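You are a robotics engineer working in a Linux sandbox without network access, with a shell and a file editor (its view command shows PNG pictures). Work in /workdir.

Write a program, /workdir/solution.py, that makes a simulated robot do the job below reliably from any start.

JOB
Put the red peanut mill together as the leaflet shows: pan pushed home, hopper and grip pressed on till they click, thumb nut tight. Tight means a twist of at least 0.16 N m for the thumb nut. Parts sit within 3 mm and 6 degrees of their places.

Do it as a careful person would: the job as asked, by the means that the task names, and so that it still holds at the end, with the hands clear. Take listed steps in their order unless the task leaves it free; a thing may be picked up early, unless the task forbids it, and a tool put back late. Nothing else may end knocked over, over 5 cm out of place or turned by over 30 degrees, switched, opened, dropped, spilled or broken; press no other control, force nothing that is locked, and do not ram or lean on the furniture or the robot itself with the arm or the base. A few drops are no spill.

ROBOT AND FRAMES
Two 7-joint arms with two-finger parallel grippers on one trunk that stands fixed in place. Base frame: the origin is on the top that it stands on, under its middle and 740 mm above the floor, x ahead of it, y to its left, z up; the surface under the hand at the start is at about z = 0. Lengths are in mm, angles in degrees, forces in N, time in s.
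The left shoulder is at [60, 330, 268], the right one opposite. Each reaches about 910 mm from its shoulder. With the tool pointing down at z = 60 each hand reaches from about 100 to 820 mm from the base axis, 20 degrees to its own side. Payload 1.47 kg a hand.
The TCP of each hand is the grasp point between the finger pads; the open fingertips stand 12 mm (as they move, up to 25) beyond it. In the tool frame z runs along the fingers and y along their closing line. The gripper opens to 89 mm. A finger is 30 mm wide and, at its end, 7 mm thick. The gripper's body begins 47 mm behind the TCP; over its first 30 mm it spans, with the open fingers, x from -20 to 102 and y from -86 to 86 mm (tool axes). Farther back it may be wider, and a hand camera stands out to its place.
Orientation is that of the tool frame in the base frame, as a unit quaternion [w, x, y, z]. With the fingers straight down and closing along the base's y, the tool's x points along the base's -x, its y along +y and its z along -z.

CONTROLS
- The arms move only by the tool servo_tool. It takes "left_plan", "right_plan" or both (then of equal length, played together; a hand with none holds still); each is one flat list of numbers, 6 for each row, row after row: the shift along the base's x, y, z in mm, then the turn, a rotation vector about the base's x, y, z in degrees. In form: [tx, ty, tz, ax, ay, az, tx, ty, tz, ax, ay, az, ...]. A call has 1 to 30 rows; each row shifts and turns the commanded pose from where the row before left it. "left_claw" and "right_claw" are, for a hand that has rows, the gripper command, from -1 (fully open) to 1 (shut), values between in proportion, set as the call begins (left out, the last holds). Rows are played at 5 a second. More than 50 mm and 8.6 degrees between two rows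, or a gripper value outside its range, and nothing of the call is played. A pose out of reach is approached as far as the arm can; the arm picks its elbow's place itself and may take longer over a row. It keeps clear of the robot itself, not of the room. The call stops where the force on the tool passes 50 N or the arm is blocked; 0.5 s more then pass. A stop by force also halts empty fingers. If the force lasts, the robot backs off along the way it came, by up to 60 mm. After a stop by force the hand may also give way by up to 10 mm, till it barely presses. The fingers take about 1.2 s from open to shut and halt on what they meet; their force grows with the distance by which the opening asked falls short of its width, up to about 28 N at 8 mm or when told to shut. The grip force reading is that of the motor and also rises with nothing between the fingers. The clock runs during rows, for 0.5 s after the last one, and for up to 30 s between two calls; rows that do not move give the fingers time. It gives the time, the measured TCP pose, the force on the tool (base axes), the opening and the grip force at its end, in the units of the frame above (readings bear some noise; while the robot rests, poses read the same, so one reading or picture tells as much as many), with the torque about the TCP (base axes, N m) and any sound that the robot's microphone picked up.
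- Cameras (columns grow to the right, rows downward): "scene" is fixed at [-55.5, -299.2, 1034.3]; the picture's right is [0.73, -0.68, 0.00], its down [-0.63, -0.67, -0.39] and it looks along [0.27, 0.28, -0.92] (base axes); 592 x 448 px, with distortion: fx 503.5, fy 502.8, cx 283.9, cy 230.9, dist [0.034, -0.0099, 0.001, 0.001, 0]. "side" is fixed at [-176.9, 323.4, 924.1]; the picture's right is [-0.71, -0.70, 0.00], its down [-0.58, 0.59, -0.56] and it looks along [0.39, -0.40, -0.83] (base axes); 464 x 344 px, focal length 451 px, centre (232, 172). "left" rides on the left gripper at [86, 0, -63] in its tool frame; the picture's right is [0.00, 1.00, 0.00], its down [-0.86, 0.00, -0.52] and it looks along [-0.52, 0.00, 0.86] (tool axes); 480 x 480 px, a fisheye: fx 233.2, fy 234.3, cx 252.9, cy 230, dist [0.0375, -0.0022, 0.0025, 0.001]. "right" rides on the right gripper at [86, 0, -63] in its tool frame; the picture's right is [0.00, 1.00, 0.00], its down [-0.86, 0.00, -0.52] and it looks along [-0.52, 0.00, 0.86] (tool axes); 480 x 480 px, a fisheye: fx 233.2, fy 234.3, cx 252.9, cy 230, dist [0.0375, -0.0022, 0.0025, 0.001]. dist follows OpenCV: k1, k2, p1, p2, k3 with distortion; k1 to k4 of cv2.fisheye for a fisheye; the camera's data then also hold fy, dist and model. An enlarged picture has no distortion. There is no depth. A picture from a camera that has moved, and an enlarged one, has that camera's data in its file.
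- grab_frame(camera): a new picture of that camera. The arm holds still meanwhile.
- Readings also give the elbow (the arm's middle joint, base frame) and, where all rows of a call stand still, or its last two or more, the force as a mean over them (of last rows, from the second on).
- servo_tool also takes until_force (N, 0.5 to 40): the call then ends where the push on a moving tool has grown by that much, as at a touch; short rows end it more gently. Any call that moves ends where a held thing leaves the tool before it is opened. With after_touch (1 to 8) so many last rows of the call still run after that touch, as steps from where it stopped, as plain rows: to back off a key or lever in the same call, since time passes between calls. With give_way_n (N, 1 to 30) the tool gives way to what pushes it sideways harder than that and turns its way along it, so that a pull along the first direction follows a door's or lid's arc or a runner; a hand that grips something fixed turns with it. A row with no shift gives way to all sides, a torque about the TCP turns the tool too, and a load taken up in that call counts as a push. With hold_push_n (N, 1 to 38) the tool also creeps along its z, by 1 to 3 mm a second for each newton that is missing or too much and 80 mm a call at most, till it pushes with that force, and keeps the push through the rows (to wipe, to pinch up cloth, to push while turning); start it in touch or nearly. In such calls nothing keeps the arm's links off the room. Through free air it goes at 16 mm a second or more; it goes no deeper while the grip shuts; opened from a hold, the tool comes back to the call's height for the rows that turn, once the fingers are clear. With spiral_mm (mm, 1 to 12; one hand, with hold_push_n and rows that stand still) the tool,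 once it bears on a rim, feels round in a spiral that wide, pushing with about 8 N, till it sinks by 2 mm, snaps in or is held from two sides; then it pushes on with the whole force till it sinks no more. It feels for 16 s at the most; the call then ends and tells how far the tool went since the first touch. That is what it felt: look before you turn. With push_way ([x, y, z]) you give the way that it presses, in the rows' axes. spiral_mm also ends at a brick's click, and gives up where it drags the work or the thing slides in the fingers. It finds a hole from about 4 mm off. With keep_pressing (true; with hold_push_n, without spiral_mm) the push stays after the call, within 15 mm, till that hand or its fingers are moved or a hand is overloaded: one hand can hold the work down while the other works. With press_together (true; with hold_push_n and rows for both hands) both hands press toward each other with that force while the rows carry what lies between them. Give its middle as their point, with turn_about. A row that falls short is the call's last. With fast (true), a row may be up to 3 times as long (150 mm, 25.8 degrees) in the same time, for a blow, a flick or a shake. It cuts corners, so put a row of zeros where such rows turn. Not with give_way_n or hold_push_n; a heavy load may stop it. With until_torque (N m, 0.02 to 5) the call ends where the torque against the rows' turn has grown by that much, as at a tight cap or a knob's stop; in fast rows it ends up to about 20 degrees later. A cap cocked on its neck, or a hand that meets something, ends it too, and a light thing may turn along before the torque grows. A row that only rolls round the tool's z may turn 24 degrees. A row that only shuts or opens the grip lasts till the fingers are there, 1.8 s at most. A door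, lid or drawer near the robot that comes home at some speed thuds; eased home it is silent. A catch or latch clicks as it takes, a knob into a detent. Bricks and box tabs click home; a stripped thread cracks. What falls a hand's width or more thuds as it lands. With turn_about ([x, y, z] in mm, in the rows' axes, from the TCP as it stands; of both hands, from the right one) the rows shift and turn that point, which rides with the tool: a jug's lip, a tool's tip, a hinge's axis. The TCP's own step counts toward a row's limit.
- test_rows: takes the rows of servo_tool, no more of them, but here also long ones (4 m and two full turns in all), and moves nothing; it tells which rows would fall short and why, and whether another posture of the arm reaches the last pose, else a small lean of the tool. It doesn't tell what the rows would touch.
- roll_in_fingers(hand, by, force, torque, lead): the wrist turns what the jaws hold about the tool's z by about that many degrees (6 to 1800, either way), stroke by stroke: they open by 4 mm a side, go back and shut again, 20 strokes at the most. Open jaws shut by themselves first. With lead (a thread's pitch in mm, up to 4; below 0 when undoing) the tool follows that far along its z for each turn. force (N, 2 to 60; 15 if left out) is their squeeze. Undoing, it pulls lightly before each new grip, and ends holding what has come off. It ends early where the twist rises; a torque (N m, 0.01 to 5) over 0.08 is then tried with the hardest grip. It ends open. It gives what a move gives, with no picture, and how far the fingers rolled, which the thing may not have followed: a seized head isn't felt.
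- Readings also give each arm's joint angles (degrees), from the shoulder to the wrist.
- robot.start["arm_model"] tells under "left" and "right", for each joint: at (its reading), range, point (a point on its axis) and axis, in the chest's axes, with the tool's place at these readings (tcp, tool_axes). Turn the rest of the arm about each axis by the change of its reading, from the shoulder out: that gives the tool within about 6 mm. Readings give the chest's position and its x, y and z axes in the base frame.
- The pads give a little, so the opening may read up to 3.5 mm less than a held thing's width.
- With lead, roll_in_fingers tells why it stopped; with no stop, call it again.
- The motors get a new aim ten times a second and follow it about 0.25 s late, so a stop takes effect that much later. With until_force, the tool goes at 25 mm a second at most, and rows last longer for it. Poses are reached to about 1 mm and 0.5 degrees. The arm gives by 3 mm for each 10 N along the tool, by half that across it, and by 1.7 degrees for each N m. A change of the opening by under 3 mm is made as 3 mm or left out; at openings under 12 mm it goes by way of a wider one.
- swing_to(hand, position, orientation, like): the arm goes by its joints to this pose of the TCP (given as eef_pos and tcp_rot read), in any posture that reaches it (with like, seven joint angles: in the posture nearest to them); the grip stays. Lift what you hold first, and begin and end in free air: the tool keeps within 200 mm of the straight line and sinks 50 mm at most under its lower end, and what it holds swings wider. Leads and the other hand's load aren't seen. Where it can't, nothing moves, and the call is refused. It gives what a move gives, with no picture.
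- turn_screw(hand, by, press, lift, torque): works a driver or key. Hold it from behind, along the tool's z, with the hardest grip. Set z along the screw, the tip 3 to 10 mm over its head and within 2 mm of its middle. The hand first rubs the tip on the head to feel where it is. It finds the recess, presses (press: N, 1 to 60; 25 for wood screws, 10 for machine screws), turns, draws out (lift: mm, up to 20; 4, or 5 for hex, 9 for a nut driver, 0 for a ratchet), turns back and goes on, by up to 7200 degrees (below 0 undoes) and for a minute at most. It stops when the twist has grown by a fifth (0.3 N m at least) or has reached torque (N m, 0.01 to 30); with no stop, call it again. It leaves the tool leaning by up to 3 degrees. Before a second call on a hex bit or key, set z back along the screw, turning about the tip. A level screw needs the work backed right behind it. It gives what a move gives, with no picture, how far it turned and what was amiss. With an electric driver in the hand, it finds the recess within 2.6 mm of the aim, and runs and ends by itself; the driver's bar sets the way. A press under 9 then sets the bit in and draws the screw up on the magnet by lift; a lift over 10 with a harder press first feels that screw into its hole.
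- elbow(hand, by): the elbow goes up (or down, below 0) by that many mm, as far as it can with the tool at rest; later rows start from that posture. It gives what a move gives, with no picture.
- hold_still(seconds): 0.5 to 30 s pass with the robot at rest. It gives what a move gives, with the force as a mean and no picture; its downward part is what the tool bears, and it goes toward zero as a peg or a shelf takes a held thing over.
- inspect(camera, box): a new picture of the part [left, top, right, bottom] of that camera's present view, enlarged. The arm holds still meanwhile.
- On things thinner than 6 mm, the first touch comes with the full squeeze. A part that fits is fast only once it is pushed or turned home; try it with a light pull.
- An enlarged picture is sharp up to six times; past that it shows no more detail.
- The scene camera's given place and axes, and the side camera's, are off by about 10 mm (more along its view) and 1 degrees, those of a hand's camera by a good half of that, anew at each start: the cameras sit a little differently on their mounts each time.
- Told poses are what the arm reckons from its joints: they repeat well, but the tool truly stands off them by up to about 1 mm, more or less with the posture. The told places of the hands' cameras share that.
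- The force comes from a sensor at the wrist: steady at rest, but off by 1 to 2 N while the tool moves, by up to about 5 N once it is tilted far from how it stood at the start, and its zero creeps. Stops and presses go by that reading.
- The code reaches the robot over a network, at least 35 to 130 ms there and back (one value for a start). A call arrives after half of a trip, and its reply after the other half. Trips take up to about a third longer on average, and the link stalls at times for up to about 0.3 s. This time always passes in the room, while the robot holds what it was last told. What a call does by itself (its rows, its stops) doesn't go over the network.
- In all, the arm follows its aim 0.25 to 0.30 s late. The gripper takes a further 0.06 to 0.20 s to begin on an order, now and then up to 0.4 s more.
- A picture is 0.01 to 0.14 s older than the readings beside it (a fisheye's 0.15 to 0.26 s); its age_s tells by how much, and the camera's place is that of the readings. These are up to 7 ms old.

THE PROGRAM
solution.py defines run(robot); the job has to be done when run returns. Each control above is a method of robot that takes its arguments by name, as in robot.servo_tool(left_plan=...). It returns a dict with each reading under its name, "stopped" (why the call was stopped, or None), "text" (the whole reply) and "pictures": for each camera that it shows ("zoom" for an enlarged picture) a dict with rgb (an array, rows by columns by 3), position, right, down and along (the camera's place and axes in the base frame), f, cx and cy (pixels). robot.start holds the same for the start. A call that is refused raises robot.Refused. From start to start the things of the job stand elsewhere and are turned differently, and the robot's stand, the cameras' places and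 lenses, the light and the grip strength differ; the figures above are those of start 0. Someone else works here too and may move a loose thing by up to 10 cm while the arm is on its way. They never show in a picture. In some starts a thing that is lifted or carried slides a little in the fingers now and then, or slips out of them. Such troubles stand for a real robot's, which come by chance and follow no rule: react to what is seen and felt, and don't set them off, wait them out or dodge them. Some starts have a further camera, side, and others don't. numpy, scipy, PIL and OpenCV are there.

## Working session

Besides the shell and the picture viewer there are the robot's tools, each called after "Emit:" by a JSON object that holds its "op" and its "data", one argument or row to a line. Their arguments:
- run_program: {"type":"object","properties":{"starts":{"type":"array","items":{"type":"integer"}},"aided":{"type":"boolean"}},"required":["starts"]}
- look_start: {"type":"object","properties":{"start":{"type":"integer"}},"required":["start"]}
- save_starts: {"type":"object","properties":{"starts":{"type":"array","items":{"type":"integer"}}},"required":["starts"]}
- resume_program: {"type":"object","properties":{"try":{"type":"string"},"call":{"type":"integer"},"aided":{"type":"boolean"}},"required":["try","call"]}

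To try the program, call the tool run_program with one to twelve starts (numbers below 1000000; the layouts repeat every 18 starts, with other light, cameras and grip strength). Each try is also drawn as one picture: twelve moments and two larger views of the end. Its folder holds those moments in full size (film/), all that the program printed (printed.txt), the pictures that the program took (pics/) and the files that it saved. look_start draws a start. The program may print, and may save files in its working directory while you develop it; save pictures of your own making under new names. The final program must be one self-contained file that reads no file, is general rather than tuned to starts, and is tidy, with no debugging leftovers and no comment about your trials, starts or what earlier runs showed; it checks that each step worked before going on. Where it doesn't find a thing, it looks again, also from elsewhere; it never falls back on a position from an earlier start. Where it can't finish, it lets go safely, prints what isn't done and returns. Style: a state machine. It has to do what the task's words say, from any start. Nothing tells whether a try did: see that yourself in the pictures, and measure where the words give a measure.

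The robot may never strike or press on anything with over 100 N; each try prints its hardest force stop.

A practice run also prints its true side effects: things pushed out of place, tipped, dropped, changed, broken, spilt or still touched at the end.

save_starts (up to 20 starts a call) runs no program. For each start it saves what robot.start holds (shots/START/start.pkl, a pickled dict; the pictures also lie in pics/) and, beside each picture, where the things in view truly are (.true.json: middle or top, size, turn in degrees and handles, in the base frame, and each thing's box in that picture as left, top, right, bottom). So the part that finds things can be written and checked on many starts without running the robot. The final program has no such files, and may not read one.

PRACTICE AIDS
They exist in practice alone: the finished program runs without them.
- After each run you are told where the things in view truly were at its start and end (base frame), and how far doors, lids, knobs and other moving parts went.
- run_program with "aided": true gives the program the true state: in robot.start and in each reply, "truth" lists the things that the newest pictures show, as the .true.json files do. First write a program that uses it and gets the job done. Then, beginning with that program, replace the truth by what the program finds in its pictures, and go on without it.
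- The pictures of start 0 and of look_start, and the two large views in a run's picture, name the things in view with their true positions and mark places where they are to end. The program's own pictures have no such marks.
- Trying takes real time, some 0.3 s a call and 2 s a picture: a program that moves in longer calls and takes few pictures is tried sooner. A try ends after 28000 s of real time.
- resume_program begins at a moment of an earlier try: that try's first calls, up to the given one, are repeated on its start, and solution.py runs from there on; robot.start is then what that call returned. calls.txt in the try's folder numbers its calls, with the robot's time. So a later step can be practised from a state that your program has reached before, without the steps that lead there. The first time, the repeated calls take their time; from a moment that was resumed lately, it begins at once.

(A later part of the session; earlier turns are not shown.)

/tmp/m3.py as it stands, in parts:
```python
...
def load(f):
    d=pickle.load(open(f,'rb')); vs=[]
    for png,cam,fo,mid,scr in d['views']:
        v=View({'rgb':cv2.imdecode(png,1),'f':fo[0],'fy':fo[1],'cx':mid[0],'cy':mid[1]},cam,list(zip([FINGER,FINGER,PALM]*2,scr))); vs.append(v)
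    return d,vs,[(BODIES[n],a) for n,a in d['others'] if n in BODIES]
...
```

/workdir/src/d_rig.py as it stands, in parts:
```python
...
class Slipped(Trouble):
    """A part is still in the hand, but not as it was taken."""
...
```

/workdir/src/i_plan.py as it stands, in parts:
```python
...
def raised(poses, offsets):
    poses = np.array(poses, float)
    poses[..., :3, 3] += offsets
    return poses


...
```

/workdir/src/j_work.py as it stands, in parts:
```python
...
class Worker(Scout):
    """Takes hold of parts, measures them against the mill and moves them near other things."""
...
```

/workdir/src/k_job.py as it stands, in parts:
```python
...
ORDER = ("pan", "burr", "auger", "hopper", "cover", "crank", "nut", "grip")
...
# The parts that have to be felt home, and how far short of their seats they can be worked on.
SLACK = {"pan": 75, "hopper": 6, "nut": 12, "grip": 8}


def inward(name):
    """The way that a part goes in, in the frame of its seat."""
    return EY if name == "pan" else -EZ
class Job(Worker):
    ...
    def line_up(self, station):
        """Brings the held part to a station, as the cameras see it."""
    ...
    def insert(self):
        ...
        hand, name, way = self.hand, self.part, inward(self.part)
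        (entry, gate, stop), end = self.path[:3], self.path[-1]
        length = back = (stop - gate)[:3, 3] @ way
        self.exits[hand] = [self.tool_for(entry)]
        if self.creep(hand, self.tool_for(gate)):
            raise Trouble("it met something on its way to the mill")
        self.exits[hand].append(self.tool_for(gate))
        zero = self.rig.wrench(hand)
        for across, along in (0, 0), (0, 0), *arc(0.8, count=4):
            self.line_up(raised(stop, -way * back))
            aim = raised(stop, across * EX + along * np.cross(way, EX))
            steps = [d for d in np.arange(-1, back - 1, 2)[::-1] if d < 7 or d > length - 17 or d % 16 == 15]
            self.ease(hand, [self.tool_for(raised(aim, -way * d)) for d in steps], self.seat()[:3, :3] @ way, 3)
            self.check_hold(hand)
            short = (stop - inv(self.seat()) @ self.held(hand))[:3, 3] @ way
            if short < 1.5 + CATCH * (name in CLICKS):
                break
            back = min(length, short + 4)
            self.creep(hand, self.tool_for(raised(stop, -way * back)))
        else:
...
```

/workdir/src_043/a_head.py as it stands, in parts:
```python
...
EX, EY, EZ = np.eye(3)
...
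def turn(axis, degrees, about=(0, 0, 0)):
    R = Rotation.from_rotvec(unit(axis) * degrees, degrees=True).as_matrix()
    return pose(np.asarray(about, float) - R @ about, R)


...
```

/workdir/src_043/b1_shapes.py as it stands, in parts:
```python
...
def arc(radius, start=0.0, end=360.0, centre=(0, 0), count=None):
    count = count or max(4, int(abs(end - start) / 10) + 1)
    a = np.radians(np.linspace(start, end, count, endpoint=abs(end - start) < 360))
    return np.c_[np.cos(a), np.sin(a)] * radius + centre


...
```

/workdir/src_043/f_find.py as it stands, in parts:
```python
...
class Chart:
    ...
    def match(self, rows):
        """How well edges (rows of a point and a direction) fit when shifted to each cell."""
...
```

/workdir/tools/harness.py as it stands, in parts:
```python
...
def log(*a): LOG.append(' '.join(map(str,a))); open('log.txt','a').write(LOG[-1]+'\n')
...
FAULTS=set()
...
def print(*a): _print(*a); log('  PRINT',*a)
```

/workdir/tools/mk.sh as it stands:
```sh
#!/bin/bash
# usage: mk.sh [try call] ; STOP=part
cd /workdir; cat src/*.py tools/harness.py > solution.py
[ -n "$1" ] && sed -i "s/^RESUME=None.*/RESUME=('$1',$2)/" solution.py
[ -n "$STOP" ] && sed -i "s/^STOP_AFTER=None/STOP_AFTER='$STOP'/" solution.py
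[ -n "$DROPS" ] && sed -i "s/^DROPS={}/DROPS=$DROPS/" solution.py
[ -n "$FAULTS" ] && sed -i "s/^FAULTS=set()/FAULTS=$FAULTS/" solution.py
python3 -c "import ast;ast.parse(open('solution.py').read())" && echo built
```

```bash
cd /workdir && sed -n 238,262p runs/047_start88/log.txt | grep -v crank | cut -c1-220; for f in runs/04[37]_start*/log.txt; do awk '/grip insert/{g=1} /grip verify/{g=0} g&&/ease/{print FILENAME, $0}' $f | awk '{printf "%s ",substr($1,6,11); for(i=NF-3;i<=NF;i++) printf "%s ",$i; print ""}' | tail -1; done; echo; for f in runs/04[37]_start*/log.txt; do awk '/hopper insert/{g=1} /hopper verify/{g=0} g&&/ease/{print FILENAME, $0}' $f | awk '{printf "%s ",substr($1,6,11); for(i=NF-2;i<=NF;i++) printf "%s ",$i; print ""}' | tail -1; done
```

```text
710 grip insert (sim 1225, real 1647)
   measure 714 grip [0.45, 0.32] w0.29 n321 [-3.1 -1.6 -2.5] [-3.7  6.8  0.8] [0.51/348 [ 0.5 -0.4  0.6]] [0.54/920 [-0.  -0.2  0.3]]
   measure 718 grip [0.46, 0.34] w0.33 n333 [-2.8 -1.3 -2.8] [-3.4  6.5  0.9] [0.54/394 [ 0.4 -0.   0.7]] [0.54/911 [-0.2 -0.1  0.5]]
   measure 722 grip [0.48, 0.3] w0.31 n328 [-2.4  0.8 -2.6] [0.9 4.9 1.1] [0.53/468 [ 0.4 -0.7  0.7]] [0.52/919 [-0.2 -0.5  0.7]]
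   ease 725 -20.0:0.6 -18.7:0.3/F3,0
   measure 729 grip [0.43, 0.29] w0.29 n329 [-0.3 -1.1  0.1] [-2.7  0.9  0.6] [0.53/484 [ 0.4 -0.4  0.6]] [0.52/919 [-0.3 -0.2  0.7]]
   measure 733 grip [0.42, 0.28] w0.26 n317 [ 0.3 -0.3  0.1] [-0.2 -0.4 -0.1] [0.52/474 [ 0.4 -0.3  0.5]] [0.52/932 [-0.2 -0.2  0.6]]
   ease 736 -19.9:0.2 -19.2:0.5/F3,1
   measure 740 grip [0.42, 0.28] w0.28 n325 [-0.2 -0.6 -0.2] [-1.2  0.7  0.3] [0.52/481 [ 0.8 -0.5  0.5]] [0.53/940 [-0.2 -0.2  0.5]]
   ease 743 -19.9:0.1 -19.1:0.2/F4,1
   measure 747 grip [0.41, 0.25] w0.27 n321 [-0.3 -0.4 -0. ] [-1.   0.6  0.3] [0.52/471 [ 0.5 -0.3  0.3]] [0.53/945 [-0.4 -0.2  0.6]]
   ease 751 -20.2:0.6 -18.9:0.4/F3,1 -18.0:0.4/F7,3
   measure 755 grip [0.4, 0.28] w0.26 n329 [-0.1 -0.7  0.1] [-1.3 -0.   0.2] [0.52/460 [ 0.4 -0.3  0.3]] [0.53/951 [-0.3 -0.3  0.5]]
   ease 766 -19.4:0.5 -18.3:0.3 -15.8:0.4 -13.7:0.1 -11.7:0.1 -10.1:0.2 -8.1:0.3 -6.0:0.5 -4.0:0.2/F1,1 -3.4:0.4/F4,1
   > 768 r ['heard: thud'] p [256.4, 10.6, 231.0] F [0.6, 1.0, -0.4] w 42.8
768 grip verify (sim 1288, real 1755)
043_start84 -6.2:0.2 -3.8:0.6 -1.5:0.3 -0.9:0.6/F2,1 
043_start85 -5.8:0.4 -4.4:0.3 -1.9:0.1 -0.6:0.4/F2,1 
043_start86 -6.3:0.4 -4.1:0.2 -1.9:0.2/F0,2 -0.7:0.5/F3,2 
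043_start87 -6.0:0.3/F1,2 -4.0:0.3 -2.9:0.4/F2,1 -1.4:0.7/F6,3 
043_start88 -5.7:0.2 -3.5:0.6 -2.9:0.4 -1.5:0.5/F6,1 
043_start89 -5.8:0.3 -4.4:0.6 -2.0:0.2 -0.8:0.3/F3,1 
043_start90 -6.2:0.1 -3.7:0.1 -2.7:0.1 -1.1:0.2/F3,0 
043_start91 -5.8:0.6 -4.5:0.3 -2.1:0.1 -0.8:0.3/F2,0 
047_start78 -6.3:0.3 -4.2:0.4 -2.3:0.0 -1.2:0.2/F3,0 
047_start85 -5.7:0.1 -3.5:0.3 -2.5:0.5 -0.6:0.2/F2,0 
047_start86 -5.8:0.6 -3.6:0.4 -2.6:0.3 -1.0:0.5/F4,1 
047_start88 -6.3:0.2 -4.0:0.2 -2.5:0.2/F3,1 -2.0:0.6/F5,3 
047_start91 -6.2:0.3 -4.1:0.3 -2.1:0.2 -1.2:0.3/F3,1 
047_start93 -6.2:0.1 -4.0:0.3 -2.0:0.4 -1.0:0.6/F2,1 
047_start94 -5.7:0.5 -4.4:0.2 -2.4:0.2 -0.7:0.8/F3,0 
047_start95 -6.2:0.0 -3.9:0.3 -2.3:0.2 -0.8:0.5/F3,1 
047_start96 -5.9:0.3 -3.5:0.2 -1.5:0.6 -0.9:0.7/F3,1 

043_start84 -4.7:0.5 -2.8:0.4/F3,1 -2.7:0.4/F7,1 
043_start85 -4.7:0.3 -3.1:0.2/F2,0 -3.0:0.9/F7,2 
043_start86 -4.3:0.4/F0,2 -3.2:0.8/F3,1 -3.1:0.6/F6,0 
043_start87 -6.3:0.4 -3.9:0.3 -2.7:0.3/F4,0 
043_start88 -3.5:0.2 -2.7:0.5 -2.5:0.7/F6,2 
043_start89 -4.4:0.6 -2.9:0.4 -2.6:0.6/F6,1 
043_start90 -4.3:0.2 -2.8:0.9/F2,0 -2.7:1.0/F7,1 
043_start91 -3.9:0.5 -2.7:0.7/F3,0 -2.7:0.7/F7,1 
043_start92 -4.4:0.4 -2.7:0.4 -2.6:0.4/F4,1 
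047_start78 -3.6:0.6 -3.1:0.0/F2,0 -3.0:0.4/F7,3 
047_start85 -4.6:0.4 -3.0:0.4/F3,0 -3.0:1.0/F7,1 
047_start86 -4.2:0.2 -2.5:0.4/F2,0 -2.4:0.6/F5,1 
047_start88 -6.1:0.1 -3.8:0.1 -3.1:0.4/F4,1 
047_start91 -3.6:0.4/F0,2 -2.9:0.5 -2.8:0.5/F2,0 
047_start93 -3.7:0.6 -2.3:0.3/F3,1 -2.3:0.7/F6,2 
047_start94 -4.3:0.2 -3.0:0.4/F2,0 -2.9:0.6/F7,0 
047_start95 -5.9:0.1 -3.9:0.3 -3.4:0.6/F3,1 
047_start96 -4.4:0.1 -2.8:0.0/F2,1 -2.7:0.4/F6,0 
```

```bash
cd /workdir && awk '/crank gauge/{g=1} /nut pick/{g=0} g' runs/047_start95/log.txt | cut -c1-200 | head -70
```

```text
381 crank gauge (sim 571, real 756)
   gauge 389 square [0.76, 0.6] w0.64 n447 [-0.7  0.6  0.6] [ 0.1 -0.  22.7] 
   square -37.3
389 crank pick (sim 581, real 767)
   begin right cost 3.0 w29 yaw 0 lean -15 at [-0.8  0.  29. ] q [29, -18, -8, 144, -2, 65, 155]
   confirm 395 crank [0.58] w0.53 n368 [-0.2  0.4 -0.4] [ 0.7  0.4 -0.1] 
   confirm 398 crank [0.51] w0.45 n357 [-0.5 -0.3  0.4] [-0.2  0.2  0.1] 
   > 400 r  p [344.4, -217.5, 39.7] F [0.3, 0.8, 0.6] w 28.3
402 crank carry (sim 607, real 792)
   begin right cost 0.4 to [  0.    0.  143.3] tilt 0 q [57, -26, -7, 148, -4, 43, -1]
   measure 410 crank [0.62, 0.52] w0.52 n565 [ 0.8 -0.4 -0.7] [ 0.1  0.7 -0.4] [0.50/728 [0.1 0.6 0.3]] [0.50/814 [-0.1  0.5 -0.1]]
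410 crank insert (sim 616, real 806)
   measure 414 crank [0.57, 0.56] w0.49 n603 [-0.3  0.2 -0.7] [ 0.2 -0.1  0.1] [0.54/698 [0.2 0.6 0.9]] [0.53/524 [0.5 0.8 0.6]]
   > 424 r ['stopped in row 1 (right hand): touch'] p [310.8, -32.2, 190.2] F [-0.4, 0.1, 0.4] w 28.3
   ease 424 -23.7:0.1 -21.6:0.2 -20.5:0.3 -18.0:0.2 -15.8:0.2 -14.3:0.2 -12.1:0.2 -9.5:0.3 -9.5:0.2
   measure 428 crank [0.57, 0.55] w0.52 n597 [-0.  -0.   0.2] [-0.1 -0.3  0. ] [0.56/681 [-0.2 -0.3  0.9]] [0.53/596 [-0.  -0.1  0.3]]
   > 432 r ['stopped in row 1 (right hand): touch'] p [310.5, -32.5, 189.9] F [-0.5, -0.4, -0.2] w 28.3
   ease 432 -12.0:0.3 -10.3:0.1 -9.4:0.4
   measure 436 crank [0.56, 0.54] w0.49 n595 [ 0.3 -0.   0.1] [-0.1 -0.1 -0. ] [0.55/663 [-0.1  0.7  0.8]] [0.53/596 [0.1 0.5 0.5]]
   > 440 r ['stopped in row 1 (right hand): touch'] p [310.9, -32.6, 190.6] F [0.1, 0.2, -0.2] w 28.3
   ease 440 -12.1:0.4 -10.8:0.6 -10.2:0.4
   measure 444 crank [0.55, 0.53] w0.47 n599 [-0.3  0.1 -0.2] [-0.1 -0.   0. ] [0.55/654 [-0.4  0.   1.1]] [0.54/584 [0.1 0.3 0.7]]
   > 448 r ['stopped in row 1 (right hand): touch'] p [310.5, -32.0, 189.7] F [0.0, -0.1, -0.1] w 28.3
   ease 448 -11.9:0.6 -9.8:0.5 -9.1:0.4
   measure 452 crank [0.58, 0.54] w0.50 n594 [ 0.1 -0.1  0.3] [ 0.1 -0.1 -0.1] [0.56/630 [-0.2  0.2  0.9]] [0.54/599 [0.1 0.3 0.5]]
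   > 456 r ['stopped in row 1 (right hand): touch'] p [311.1, -31.7, 190.6] F [-0.1, 0.3, 0.0] w 28.3
   ease 456 -12.6:0.2 -10.8:0.4 -10.3:0.3
   measure 460 crank [0.53, 0.56] w0.48 n603 [ 0.4 -0.2 -0.1] [-1.8 -2.8  0.1] [0.55/653 [-0.3  0.1  0.9]] [0.53/585 [0.2 0.3 0.7]]
   measure 464 crank [0.55, 0.52] w0.48 n591 [ 0. -0. -0.] [-0.1  0.1 -0.1] [0.53/609 [-0.3 -0.1  1. ]] [0.52/590 [0.2 0.3 0.7]]
   > 468 r ['stopped in row 1 (right hand): touch'] p [310.8, -33.6, 190.2] F [-0.5, -0.1, 0.7] w 28.3
   ease 468 -12.0:0.6 -10.2:0.5 -9.7:0.3
  PRINT crank, insert: it wouldn't go in
!! TROUBLE
469 crank recover (sim 663, real 880)
471 crank gauge (sim 666, real 883)
   gauge 478 square [0.79, 0.66] w0.65 n467 [0.3 0.2 1.1] [ 0.1 -0.1 22.5] 
   square -37.5
478 crank carry (sim 675, real 897)
   begin right cost 0.6 to [  0.    0.  143.3] tilt 0 q [57, -28, -7, 150, -3, 39, -1]
   measure 487 crank [0.6, 0.52] w0.50 n570 [ 0.6 -0.4  0.3] [1.1 2.1 0. ] [0.48/673 [-0.3 -0.3  0.5]] [0.50/820 [-0.5 -0.9  0.5]]
487 crank insert (sim 688, real 916)
   measure 491 crank [0.58, 0.55] w0.49 n591 [-0.   0.3 -0.6] [ 0.2 -0.1  0.1] [0.53/637 [-0.1  1.   0.6]] [0.53/524 [0.7 0.7 1.1]]
   > 501 r ['stopped in row 1 (right hand): touch'] p [310.7, -32.3, 190.2] F [0.1, 0.0, 0.6] w 28.3
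   ease 501 -24.2:0.4 -21.8:0.4 -19.5:0.3 -18.4:0.3 -16.1:0.5 -14.1:0.8 -11.6:0.5 -10.3:0.2 -9.5:0.1
   measure 505 crank [0.57, 0.53] w0.50 n599 [-0.   0.1  0.2] [ 0.  -0.1  0. ] [0.56/626 [-0.1  0.6  1.2]] [0.53/601 [ 0.4 -0.   1. ]]
   > 509 r ['stopped in row 1 (right hand): touch'] p [310.6, -32.4, 190.2] F [-0.4, -0.1, 0.1] w 28.3
   ease 509 -12.2:0.3 -10.1:0.3 -9.6:0.2
   measure 513 crank [0.55, 0.53] w0.49 n590 [ 0.1 -0.3  0.1] [-0.4 -0.5  0. ] [0.55/620 [-0.1  0.7  0.9]] [0.53/599 [ 0.3 -0.   1. ]]
   ease 520 -12.1:0.9 -9.8:0.7 -6.6:0.1 -3.6:0.0 -2.4:0.1 -0.7:0.6
   ease 530 0.0:1.2 0.0:0.8 0.0:0.8 0.0:0.9 0.0:0.8/F-0,2 0.0:0.6 0.0:0.3 -0.1:0.5 0.0:0.3 0.0:0.2
532 crank verify (sim 728, real 980)
   verify 535 crank [0.53, 0.6] w0.49 n685 [0.1 0.2 0.4] [ 0.6  3.6 -0.6] [0.52/649 [-0.4  0.4  1. ]] [0.56/412 [0.5 0.3 1.3]]
```

```bash
cd /workdir && cat > /tmp/st.py <<'E'
import glob,re,sys,collections
res=collections.defaultdict(list)
for f in sorted(glob.glob('runs/03[678]_start*/log.txt')+glob.glob('runs/04[37]_start*/log.txt')+glob.glob('runs/0[5-9]*_start*/log.txt')+glob.glob('runs/04[89]_start*/log.txt')):
    cur=None; n=collections.defaultdict(list)
    for l in open(f):
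        m=re.match(r'\d+ (\w+) (\w+) ',l)
        if m: cur=(m[1],m[2])
        elif cur and cur[1]=='insert' and l.strip().startswith('ease'):
            w=l.split(); 
            if float(w[2].split(':')[0])<-3: n[cur[0]].append(float(w[-1].split(':')[0]))
    for k,v in n.items(): res[k].append((f[5:-8],v))
for k,v in res.items():
    print(k,len(v),collections.Counter(len(x) for _,x in v))
    for f,x in v:
        if len(x)>2: print('    ',f,x)
E
python3 /tmp/st.py
```

```text
pan 48 Counter({1: 48})
burr 48 Counter({1: 44, 2: 3, 7: 1})
     038_start77 [-13.5, -13.2, -13.3, -13.3, -13.2, -13.1, -1.6]
auger 48 Counter({1: 38, 7: 2, 6: 2, 5: 1, 4: 1, 3: 1, 11: 1, 16: 1, 2: 1})
     036_start62 [-61.0, -11.4, -2.5, -7.0, -1.5]
     037_start55 [-65.7, -68.8, -71.9, -74.7, -76.3, -77.3, -1.8]
     037_start56 [-10.6, -11.2, -11.1, -11.0, -11.2, -1.1]
     038_start79 [-79.1, -82.9, -81.6, -78.7, -74.8, -77.3, -0.8]
     038_start81 [-12.0, -11.8, -2.9, -0.9]
     038_start83 [-57.1, -53.3, -0.9]
     043_start86 [-83.0, -83.6, -82.0, -82.9, -85.4, -82.6, -77.3, -80.3, -82.2, -11.3, -1.2]
     043_start88 [-11.6, -12.5, -12.2, -12.3, -11.8, -1.4]
     043_start91 [-11.3, -14.3, -14.0, -14.0, -14.7, -13.4, -78.0, -74.2, -72.9, -69.6, -73.1, -80.6, -106.7, -106.8, -106.6, -1.0]
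hopper 47 Counter({1: 47})
cover 45 Counter({1: 44, 2: 1})
crank 45 Counter({1: 34, 2: 8, 3: 2, 9: 1})
     037_start55 [-9.6, -9.9, -0.6]
     043_start91 [-9.8, -9.7, -0.7]
     047_start95 [-9.5, -9.4, -10.2, -9.1, -10.3, -9.7, -9.5, -9.6, -0.7]
nut 44 Counter({1: 44})
grip 44 Counter({1: 39, 2: 3, 5: 1, 15: 1})
     037_start57 [-13.0, -13.2, -13.2, -13.4, -1.9]
     047_start88 [-19.3, -18.1, -18.2, -17.2, -16.2, -17.0, -16.8, -16.0, -16.7, -18.7, -19.2, -19.1, -18.0, -3.4, -2.0]
```

```bash
cd /workdir && python3 - <<'E'
p='src/k_job.py'; s=open(p).read()
old='''        for across, along in (0, 0), (0, 0), *arc(0.8, count=4):
            self.line_up(raised(stop, -way * back))
            aim = raised(stop, across * EX + along * np.cross(way, EX))
'''
new='''        for across, along, spin in TRIES:
            self.line_up(raised(stop, -way * back))
            aim = raised(stop @ turn(EZ, spin), across * EX + along * np.cross(way, EX))
'''
assert old in s
s=s.replace(old,new)
s=s.replace('''SLACK = {"pan": 75, "hopper": 6, "nut": 12, "grip": 8}
''','''SLACK = {"pan": 75, "hopper": 6, "nut": 12, "grip": 8}

# How far aside and how far turned a part is tried, one after the other, when it doesn't go in.
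TRIES = ((0, 0, 0), (0, 0, 0), (0, 0, 2.5), (0, 0, -2.5), (0.8, 0, 0), (0, 0.8, 0), (-0.8, 0, 0), (0, -0.8, 0))
''')
open(p,'w').write(s)
E
sed -n 150,230p tools/harness.py
```

```text
def _over(n): return (DROPS.get(n) or [0])[0]=='over'
_land=landings
def landings(name,grasps,width):
    global MOST_FALL
    if not _over(name): return _land(name,grasps,width)
    MOST_FALL=60; a,f,c=_land(name,turned_over(name)@grasps,width); MOST_FALL=9
    return a@turned_over(name),f,c-f/2.2
_picks,_fittings,_again=Planner.picks,Planner.fittings,Job.find_again
Planner.picks=lambda s,n,*a:[] if _over(n) else _picks(s,n,*a)
Planner.fittings=lambda s,h,g:[] if _over(g.name) else _fittings(s,h,g)
def _ag(s,place):
    if _over(s.part): DROPS[s.part].pop(0); log('  ## OVER',s.part); s.repeats[s.part,'set_down']-=1
    return _again(s,place)
Job.find_again=_ag
FAULTS=set()
def _fault(k):
    if k in FAULTS: FAULTS.discard(k); log('  ## FAULT',k); return True
def _wrapfault():
    pick,carry,bring,gauge,done,swivel,screw,insert=Job.pick,Job.carry,Job.bring,Job.gauge,Job.done,Job.swivel,Job.screw_down,Job.insert
    ready=set()
    def p(s):
        if (DROPS.get(s.part) or [0])[0]=='nudge': DROPS[s.part].pop(0); return s.nudge
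        return pick(s)
    def c(s):
        if s.part==ORDER[int(sum(s.rig.robot.start['left_eef_pos'])*10)%8] and _fault('mill_any') or _fault('mill_'+s.part): s.world.mill=s.world.mill@shift(25,-20)@turn(EZ,10)
        if 'practice' in FAULTS and not _over(s.part):
            o=s.planner.fittings(s.hand,s.load[s.hand])
            if o and o[0].cost<=6+3*s.repeats[s.part,'set_down']:
                log('  ## READY',s.part); s.repeats.clear(); s.setbacks.clear()
                if not DROPS.get(s.part): ready.add(s.part)
                return s.set_down
        return carry(s)
    def g(s): return (s.carry if any(s.load.values()) else s.pick) if 'practice' in FAULTS else gauge(s)
    def d(s,n): return (n in ready or n not in DROPS) if 'practice' in FAULTS else done(s,n)
    def sw(s,hand):
        swivel(s,hand)
        if _fault('crank'):
            T=s.rig.tool(hand); s.ease(hand,[turn(EZ,a,s.world.mill[:3,3])@T for a in(4,8,12,16)],-EZ,8); s.exits[hand]=[shift(z=55)@s.rig.tool(hand)]
    def sc(s,hand):
        if not _fault('nut'): return screw(s,hand)
        s.rig.call('roll_in_fingers',hand=hand,by=500,lead=1.0,torque=0.25,force=20); s.rig.aims[hand]=s.rig.tool(hand); s.exits[hand]=[shift(z=55)@s.rig.tool(hand)]; return False
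    def ins(s):
        if _fault('quit_'+s.part): return s.give_up
        return insert(s)
    review=Job.review
    def rv(s): return None if 'practice' in FAULTS else review(s)
    for n,f in dict(pick=p,carry=c,gauge=g,done=d,swivel=sw,screw_down=sc,insert=ins,review=rv).items(): f.__name__=n; setattr(Job,n,f)
_wrapfault()
_SKIP=('rig','world','planner')
def run(robot):
    dev=Dev(robot); state=None
    if RESUME:
        c=pickle.load(open(f'/workdir/runs/{RESUME[0]}/ck_{RESUME[1]:04d}.pkl','rb')); dev.start=c['start']; dev.n=RESUME[1]
    first={k:v for k,v in dev.start.items() if k!='pictures'}; first['pictures']={h:dev.start['pictures'][h] for h in HANDS}
    job=_DEV[0]=Job(dev); state=job.survey
    if RESUME:
        job.world.mill_in_doubt=False; job.rig.now=c['now']; job.rig.mounts,job.rig.aims=c['rig']; job.world.__dict__.update(c['world']); job.__dict__.update(c['job']); state=getattr(job,c['state'])
        job.load={h:Grasp(*g) if g else None for h,g in job.load.items()}
    while state:
        j={k:v for k,v in job.__dict__.items() if k not in _SKIP}; j['load']={h:tuple(g) if g else None for h,g in job.load.items()}
        if not os.path.exists(f'ck_{dev.n:04d}.pkl'): pickle.dump(dict(start=first,now={k:v for k,v in job.rig.now.items() if k!='pictures'},rig=(job.rig.mounts,job.rig.aims),world=job.world.__dict__,job=j,state=state.__name__),open(f'ck_{dev.n:04d}.pkl','wb'))
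        if state.__name__!='choose': log(f"{dev.n} {job.part} {state.__name__} (sim {dev.t:.0f}, real {time.time()-_T0:.0f})")
        before=sum(job.setbacks.values()); state=job.advance(state)
        if sum(job.setbacks.values())>before: log('!! TROUBLE')
        if STOP_AFTER and job.done(STOP_AFTER) and state.__name__=='choose': break
    log('truth',_TRUTH); log('end',dev.n,'sim',dev.t,'real',round(time.time()-_T0),dict(job.setbacks),'mill',job.world.mill[:3,3],round(heading(job.world.mill[:3,0]),1))
_print=print
def print(*a): _print(*a); log('  PRINT',*a)
```

```bash
cd /workdir && python3 - <<'E'
p='tools/harness.py'; s=open(p).read()
s=s.replace("_SKIP=('rig'","""_ch=Worker.check_hold; _CH=Counter()
def _c(s,hand):
    _ch(s,hand); n=s.load[hand].name; _CH[n]+=1
    if 'slips' in FAULTS and _CH[n]==(1,3,4,6)[(int(sum(s.rig.robot.start['left_eef_pos'])*10)+ORDER.index(n))%4]: log('  ## SLIPPED',n,_CH[n]); raise Slipped('injected')
Worker.check_hold=_c
_SKIP=('rig'""")
open(p,'w').write(s)
E
FAULTS="{'slips'}" tools/mk.sh
```

```text
built
```

Emit:
{"op": "run_program", "data": {
  "starts": [97,98,99,100]
}}

```text
start 97: the program ran to its end; ended at 1489 s after 861 calls; force stops 0; side effects: none; picture: runs/048_start97/film.png
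truly, at the start (base frame, mm): peanut mill middle [272.0, -71.0, 90.0], turned -88.0 degrees; catch pan middle [144.0, 52.0, 22.0], turned -119.0 degrees; ring burr middle [187.0, -195.0, 20.0], turned -129.0 degrees; auger middle [341.0, -455.0, 46.0], turned -80.0 degrees; hopper cover middle [365.0, 67.0, 17.0], turned 42.0 degrees; crank middle [348.0, -245.0, 26.0], turned -91.0 degrees; hopper middle [345.0, 236.0, 36.0], turned -122.0 degrees; thumb nut middle [440.0, 198.0, 16.0], turned -52.0 degrees; crank grip middle [248.0, -397.0, 16.0], turned -141.0 degrees; mill board middle [322.0, -69.0, 12.0], turned -88.0 degrees; mill leaflet middle [597.0, -2.0, 133.0], turned -89.0 degrees
truly, at the end (base frame, mm): peanut mill middle [272.0, -70.0, 90.0], turned -88.0 degrees; catch pan middle [275.0, -70.0, 36.0], turned -88.0 degrees; ring burr middle [292.0, -70.0, 82.0], turned -88.0 degrees; auger middle [292.0, -69.0, 116.0], turned 1.0 degrees; hopper cover middle [292.0, -70.0, 140.0], turned 53.0 degrees; crank middle [293.0, -106.0, 163.0], turned -89.0 degrees; hopper middle [292.0, -70.0, 110.0], turned -150.0 degrees; thumb nut middle [292.0, -70.0, 169.0], turned -173.0 degrees; crank grip middle [294.0, -146.0, 177.0], turned -22.0 degrees; mill board middle [322.0, -69.0, 12.0], turned -88.0 degrees
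pan, insert: injected
hopper, carry: injected
cover, insert: injected
nut, pick: the nut isn't in the left hand
grip, carry: injected
The mill is assembled.

start 98: the program ran to its end; ended at 1576 s after 918 calls; force stops 0; side effects: none; picture: runs/048_start98/film.png
truly, at the start (base frame, mm): peanut mill middle [346.0, 60.0, 90.0], turned 165.0 degrees; catch pan middle [201.0, 132.0, 25.0], turned -15.0 degrees; ring burr middle [192.0, -102.0, 18.0], turned 63.0 degrees; auger middle [447.0, -147.0, 54.0], turned 94.0 degrees; hopper cover middle [440.0, 271.0, 17.0], turned -156.0 degrees; crank middle [397.0, -83.0, 29.0], turned 165.0 degrees; hopper middle [357.0, 368.0, 36.0], turned 60.0 degrees; thumb nut middle [205.0, 353.0, 12.0], turned -101.0 degrees; crank grip middle [414.0, -228.0, 16.0], turned -143.0 degrees; mill board middle [347.0, 98.0, 12.0], turned -91.0 degrees; mill leaflet middle [611.0, 66.0, 133.0], turned -91.0 degrees
truly, at the end (base frame, mm): peanut mill middle [346.0, 59.0, 90.0], turned 165.0 degrees; catch pan middle [346.0, 57.0, 36.0], turned 165.0 degrees; ring burr middle [341.0, 40.0, 82.0], turned -15.0 degrees; auger middle [341.0, 40.0, 116.0], turned 72.0 degrees; hopper cover middle [341.0, 40.0, 140.0], turned 144.0 degrees; crank middle [307.0, 51.0, 163.0], turned 162.0 degrees; hopper middle [341.0, 40.0, 110.0], turned 45.0 degrees; thumb nut middle [341.0, 40.0, 169.0], turned 169.0 degrees; crank grip middle [269.0, 63.0, 177.0], turned -17.0 degrees
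pan, insert: injected
burr, pick: the burr isn't where it was
auger, carry: injected
hopper, insert: injected
nut, set_down: injected
grip, insert: injected
The mill is assembled.

start 99: the program ran to its end; ended at 1623 s after 920 calls; force stops 0; side effects: none; picture: runs/048_start99/film.png
truly, at the start (base frame, mm): peanut mill middle [338.0, 59.0, 90.0], turned -5.0 degrees; catch pan middle [155.0, 188.0, 24.0], turned 49.0 degrees; ring burr middle [214.0, 59.0, 20.0], turned -94.0 degrees; auger middle [285.0, -336.0, 15.0], turned 171.0 degrees; hopper cover middle [402.0, 339.0, 17.0], turned -155.0 degrees; crank middle [274.0, 215.0, 21.0], turned 110.0 degrees; hopper middle [359.0, 219.0, 36.0], turned -78.0 degrees; thumb nut middle [252.0, 431.0, 8.0], turned 37.0 degrees; crank grip middle [279.0, -150.0, 22.0], turned 156.0 degrees; mill leaflet middle [600.0, 64.0, 133.0], turned -91.0 degrees; mill board middle [310.0, 48.0, 12.0], turned -94.0 degrees
truly, at the end (base frame, mm): peanut mill middle [338.0, 59.0, 90.0], turned -5.0 degrees; catch pan middle [339.0, 62.0, 36.0], turned -5.0 degrees; ring burr middle [340.0, 79.0, 82.0], turned -5.0 degrees; auger middle [340.0, 79.0, 116.0], turned 85.0 degrees; hopper cover middle [340.0, 79.0, 140.0], turned 171.0 degrees; crank middle [376.0, 76.0, 163.0], turned -5.0 degrees; hopper middle [340.0, 79.0, 110.0], turned -113.0 degrees; thumb nut middle [340.0, 79.0, 169.0], turned -173.0 degrees; crank grip middle [415.0, 72.0, 177.0], turned 143.0 degrees
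pan, insert: injected
pan, pick: the pan isn't where it was
burr, insert: injected
hopper, carry: injected
cover, insert: injected
grip, carry: injected
The mill is assembled.

start 100: the program ran to its end; ended at 1486 s after 877 calls; force stops 0; side effects: none; picture: runs/048_start100/film.png
truly, at the start (base frame, mm): peanut mill middle [243.0, 15.0, 90.0], turned -92.0 degrees; catch pan middle [301.0, 130.0, 26.0], turned 92.0 degrees; ring burr middle [375.0, -305.0, 19.0], turned 145.0 degrees; auger middle [180.0, -355.0, 15.0], turned 171.0 degrees; hopper cover middle [361.0, 328.0, 15.0], turned -46.0 degrees; crank middle [244.0, -139.0, 21.0], turned 155.0 degrees; hopper middle [290.0, 237.0, 36.0], turned 80.0 degrees; thumb nut middle [394.0, 155.0, 16.0], turned 35.0 degrees; crank grip middle [388.0, -143.0, 22.0], turned -99.0 degrees; mill leaflet middle [560.0, -25.0, 133.0], turned -90.0 degrees; mill board middle [292.0, 13.0, 12.0], turned -92.0 degrees
truly, at the end (base frame, mm): peanut mill middle [243.0, 15.0, 90.0], turned -92.0 degrees; catch pan middle [245.0, 15.0, 36.0], turned -92.0 degrees; ring burr middle [262.0, 15.0, 82.0], turned -92.0 degrees; auger middle [262.0, 14.0, 116.0], turned -2.0 degrees; hopper cover middle [263.0, 14.0, 140.0], turned -50.0 degrees; crank middle [261.0, -22.0, 163.0], turned -92.0 degrees; hopper middle [263.0, 14.0, 110.0], turned 47.0 degrees; thumb nut middle [263.0, 14.0, 169.0], turned -162.0 degrees; crank grip middle [259.0, -62.0, 177.0], turned 66.0 degrees
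burr, carry: injected
crank, carry: injected
nut, pick: the nut isn't where it was
nut, insert: injected
The mill is assembled.
```

View /workdir/runs/048_start98/film.png

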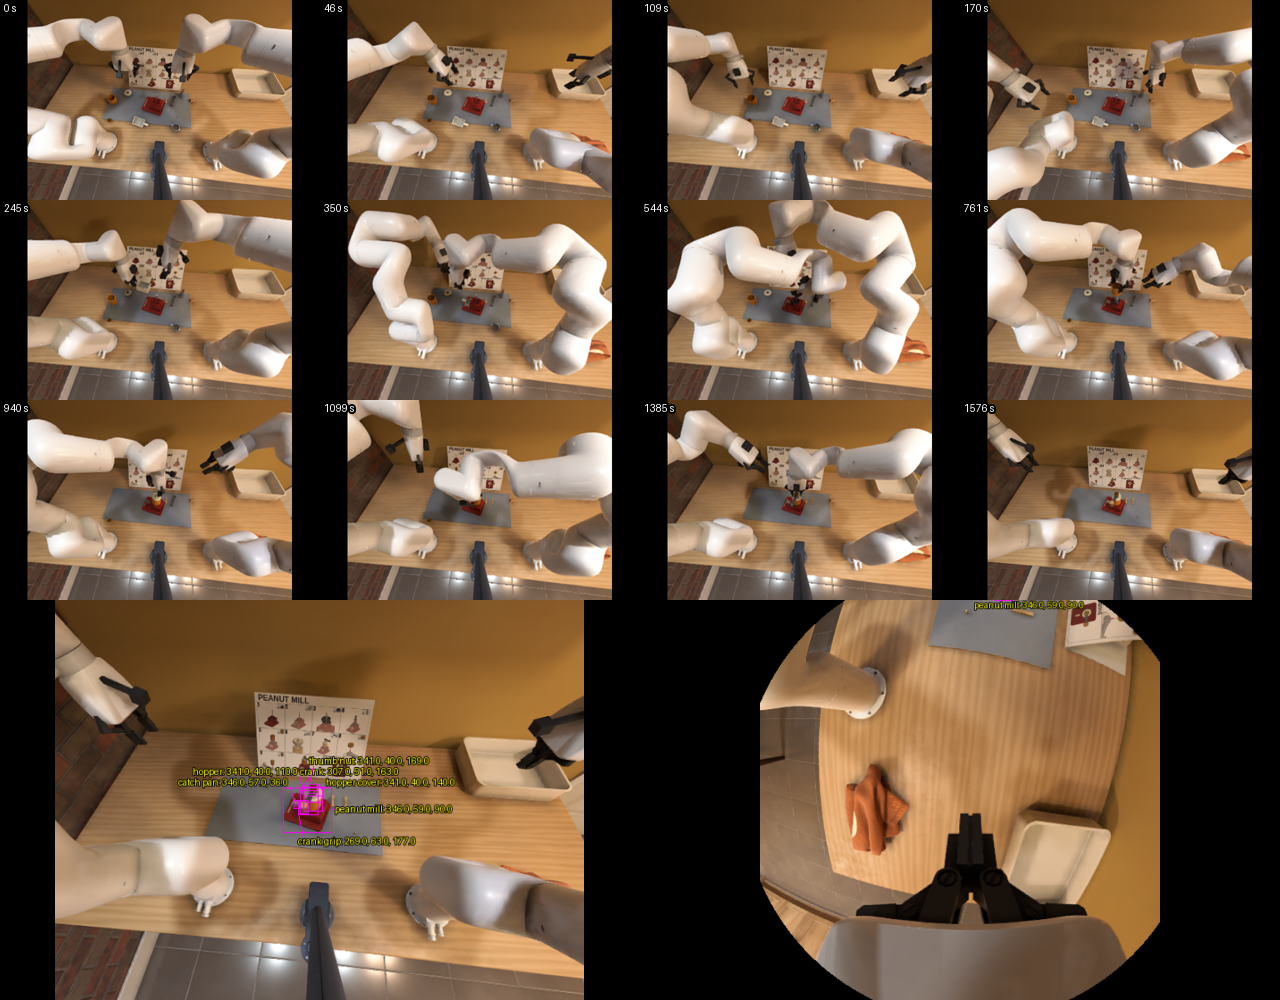

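```bash
cd /workdir && awk '/crank gauge/{g=1} g' runs/048_start98/log.txt | grep -E "^[0-9]|crank \[|verify|SLIP" | cut -c1-170 | head -70; ls runs/048_start98/film | head -30
```

```text
593 crank gauge (sim 941, real 975)
600 crank pick (sim 951, real 982)
   confirm 607 crank [0.68] w0.65 n362 [ 0.7  0.6 -0.3] [ 0.1 -0.4  0. ] 
   confirm 610 crank [0.58] w0.55 n359 [-0.1  0.1  0.1] [-0.   0.1 -0.1] 
  ## SLIPPED crank 1
   examine 636 crank [0.6, 0.65] w0.55 n714 [397.9 -83.5  29.7] tilt 0 yaw 166 
636 crank gauge (sim 1006, real 1027)
643 crank pick (sim 1018, real 1035)
   confirm 649 crank [0.68] w0.65 n362 [ 0.8  0.6 -0.3] [ 0.1 -0.4  0.1] 
   confirm 652 crank [0.58] w0.54 n359 [ 0.2  0.1 -0. ] [-0.   0.1 -0. ] 
656 crank carry (sim 1047, real 1054)
   measure 664 crank [0.53, 0.65] w0.46 n413 [1.7 0.9 0.4] [-0.9 -0.2 -0. ] [0.48/888 [0.4 1.  1.3]] [0.51/937 [-0.9  1.1  0. ]]
664 crank insert (sim 1054, real 1062)
   measure 668 crank [0.51, 0.67] w0.49 n399 [ 0.   0.2 -0.3] [ 0.2 -0.   0. ] [0.48/848 [ 1.  -0.3  1.1]] [0.56/522 [0.1 0.  0.3]]
   measure 682 crank [0.46, 0.62] w0.47 n386 [-0.3 -0.1 -0. ] [-0.1  0.   0.1] [0.48/825 [ 0.7 -0.4  1.1]] [0.56/601 [0.1 0.2 0.5]]
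701 crank verify (sim 1090, real 1103)
   verify 704 crank [0.54, 0.61] w0.48 n671 [-0.3 -0.5  0.4] [-0.7  4.  -1.9] [0.53/537 [0.8 0.1 1.3]] [0.55/532 [-0.2 -0.   0.2]]
704 nut pick (sim 1091, real 1106)
719 nut carry (sim 1120, real 1126)
719 nut set_down (sim 1120, real 1126)
  ## SLIPPED nut 3
724 nut put_down (sim 1132, real 1137)
753 nut pick (sim 1178, real 1177)
767 nut carry (sim 1209, real 1201)
   crank [0.53, 0.55] n665 [-0.3 -0.4  0.3] [-0.6  3.8 -2. ]
773 nut insert (sim 1214, real 1209)
   crank [0.51, 0.67] n582 [-0.3 -0.4  0.4] [-0.8  3.8 -2. ]
787 nut verify (sim 1389, real 1406)
   crank [0.52, 0.61] n519 [-0.2 -0.3  0.3] [-0.1  3.4 -2.3]
   verify 790 nut [0.66, 0.64] w0.63 n364 [ 0.2  0.  -0.2] [ 0.5  0.  -0. ] [0.51/963 [0.8 0.1 1.6]] [0.55/774 [-0.1  0.1  0.6]]
790 grip pick (sim 1390, real 1409)
803 grip carry (sim 1416, real 1428)
   crank [0.51, 0.41] n352 [-0.1 -0.4  0.1] [ 0.5  3.  -2. ]
811 grip insert (sim 1428, real 1441)
  ## SLIPPED grip 4
812 grip put_down (sim 1431, real 1442)
840 grip pick (sim 1468, real 1472)
851 grip carry (sim 1493, real 1494)
   crank [0.55, 0.48] n416 [-0.3 -0.1  0.2] [ 0.3  3.  -2.5]
860 grip insert (sim 1502, real 1504)
   crank [0.63, 0.56] n275 [-0.4 -0.   0.1] [ 0.2  3.  -2.5]
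878 grip verify (sim 1521, real 1525)
   crank [0.64, 0.62] n312 [-0.5 -0.1  0.2] [ 0.3  3.1 -2.5]
   verify 881 grip [0.54, 0.43] w0.40 n398 [ 0.2 -0.3  1.3] [-0.1 -1.2 -0. ] [0.56/590 [0.5 0.6 1.4]] [0.54/641 [ 0.1 -0.   0.1]]
881 grip press (sim 1522, real 1528)
901 grip verify (sim 1548, real 1555)
   verify 903 grip [0.48] w0.45 n204 [ 0.1 -0.2  0.2] [-1.2 -0.   0.1] [0.48/1097 [-0.2 -0.2  0.9]]
903 None review (sim 1550, real 1557)
903 pan verify (sim 1550, real 1557)
   verify 914 pan [0.45, 0.56] w0.43 n412 [ 0.1 -0.3 -0.4] [ 0.4 -0.3 -1.3] [0.57/535 [-0.5  0.2  0.6]] [0.57/956 [-0.9  0.1  1.3]]
914 None review (sim 1570, real 1575)
00_0s.png
01_46s.png
02_109s.png
03_170s.png
04_245s.png
05_350s.png
06_544s.png
07_761s.png
08_940s.png
09_1099s.png
10_1385s.png
11_1576s.png
```

```bash
cd /workdir && cat > /tmp/st2.py <<'E'
import glob,re,sys,collections,numpy as np
rows=[]
for f in sorted(glob.glob('runs/03[678]_start*/log.txt')+glob.glob('runs/04[378]_start*/log.txt')+glob.glob('runs/0[5-9]*_start*/log.txt')+glob.glob('runs/049_start*/log.txt')):
    sq=v=last=None; st=0
    for l in open(f):
        if l.startswith('   square'): sq=float(l.split()[1]); v=None
        if 'straighten' in l: st+=1
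        m=re.match(r'   verify \d+ crank .* n\d+ \[.*?\] \[(.*?)\]',l)
        if m and v is None: v=float(m[1].split()[2])
        m=re.match(r'   crank .* n\d+ \[.*?\] \[(.*?)\]',l)
        if m: last=float(m[1].split()[2])
    if v is not None and last is not None: rows.append((sq,v,last,st,f[5:-8]))
rows.sort()
print(' | '.join(f"{r[0]:.0f}: {r[1]:.1f}>{r[2]:.1f}{'*'*r[3]}" for r in rows))
a=np.array([r[:3] for r in rows])
for m in (a[:,0]<-3,a[:,0]>3): print(m.sum(),a[m].mean(0),a[m].std(0))
E
python3 /tmp/st2.py
```

```text
-43: 0.4>0.5 | -39: 0.0>-0.0 | -38: -2.1>-2.5 | -38: -0.6>-0.2 | -37: 0.4>0.4 | -37: 1.5>-2.3 | -37: 1.5>1.4 | -36: -0.1>-0.5 | -34: 0.0>0.2 | -29: -0.0>0.1 | -29: -0.4>-0.7 | -23: -2.0>-2.4 | -22: -0.0>-0.1 | -22: 0.0>1.5* | -22: -0.4>-0.3 | -14: 0.9>0.8 | -12: 1.4>1.2 | -8: -0.8>-0.4 | -8: 0.7>0.4 | -8: 0.2>0.7 | -6: -2.6>-2.3 | -2: -0.0>-0.4 | -2: 1.2>0.4 | 6: -1.2>-1.6 | 6: -0.2>-0.3 | 8: 0.0>-0.2 | 9: 0.8>-2.8 | 9: -1.7>-2.3 | 10: -0.4>-0.7 | 10: 0.1>-0.6 | 16: 1.8>1.4 | 22: 0.3>0.0 | 22: 2.0>2.2 | 22: -1.0>-1.1 | 23: 0.5>-0.2 | 24: 0.5>0.7 | 24: 2.0>2.5 | 26: -0.2>-0.2 | 36: -1.6>-1.5 | 37: 0.7>0.1 | 37: 0.0>1.1 | 37: -0.5>-0.2 | 38: -1.9>-2.5 | 38: 0.7>0.6 | 38: 0.9>0.9 | 38: 0.6>0.0 | 38: 0.6>0.4 | 38: 0.2>-0.3
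21 [-25.8047619   -0.0952381   -0.21428571] [12.03840981  1.0785688   1.19653695]
25 [24.488  0.12  -0.184] [12.00381006  1.03266645  1.29357798]
```

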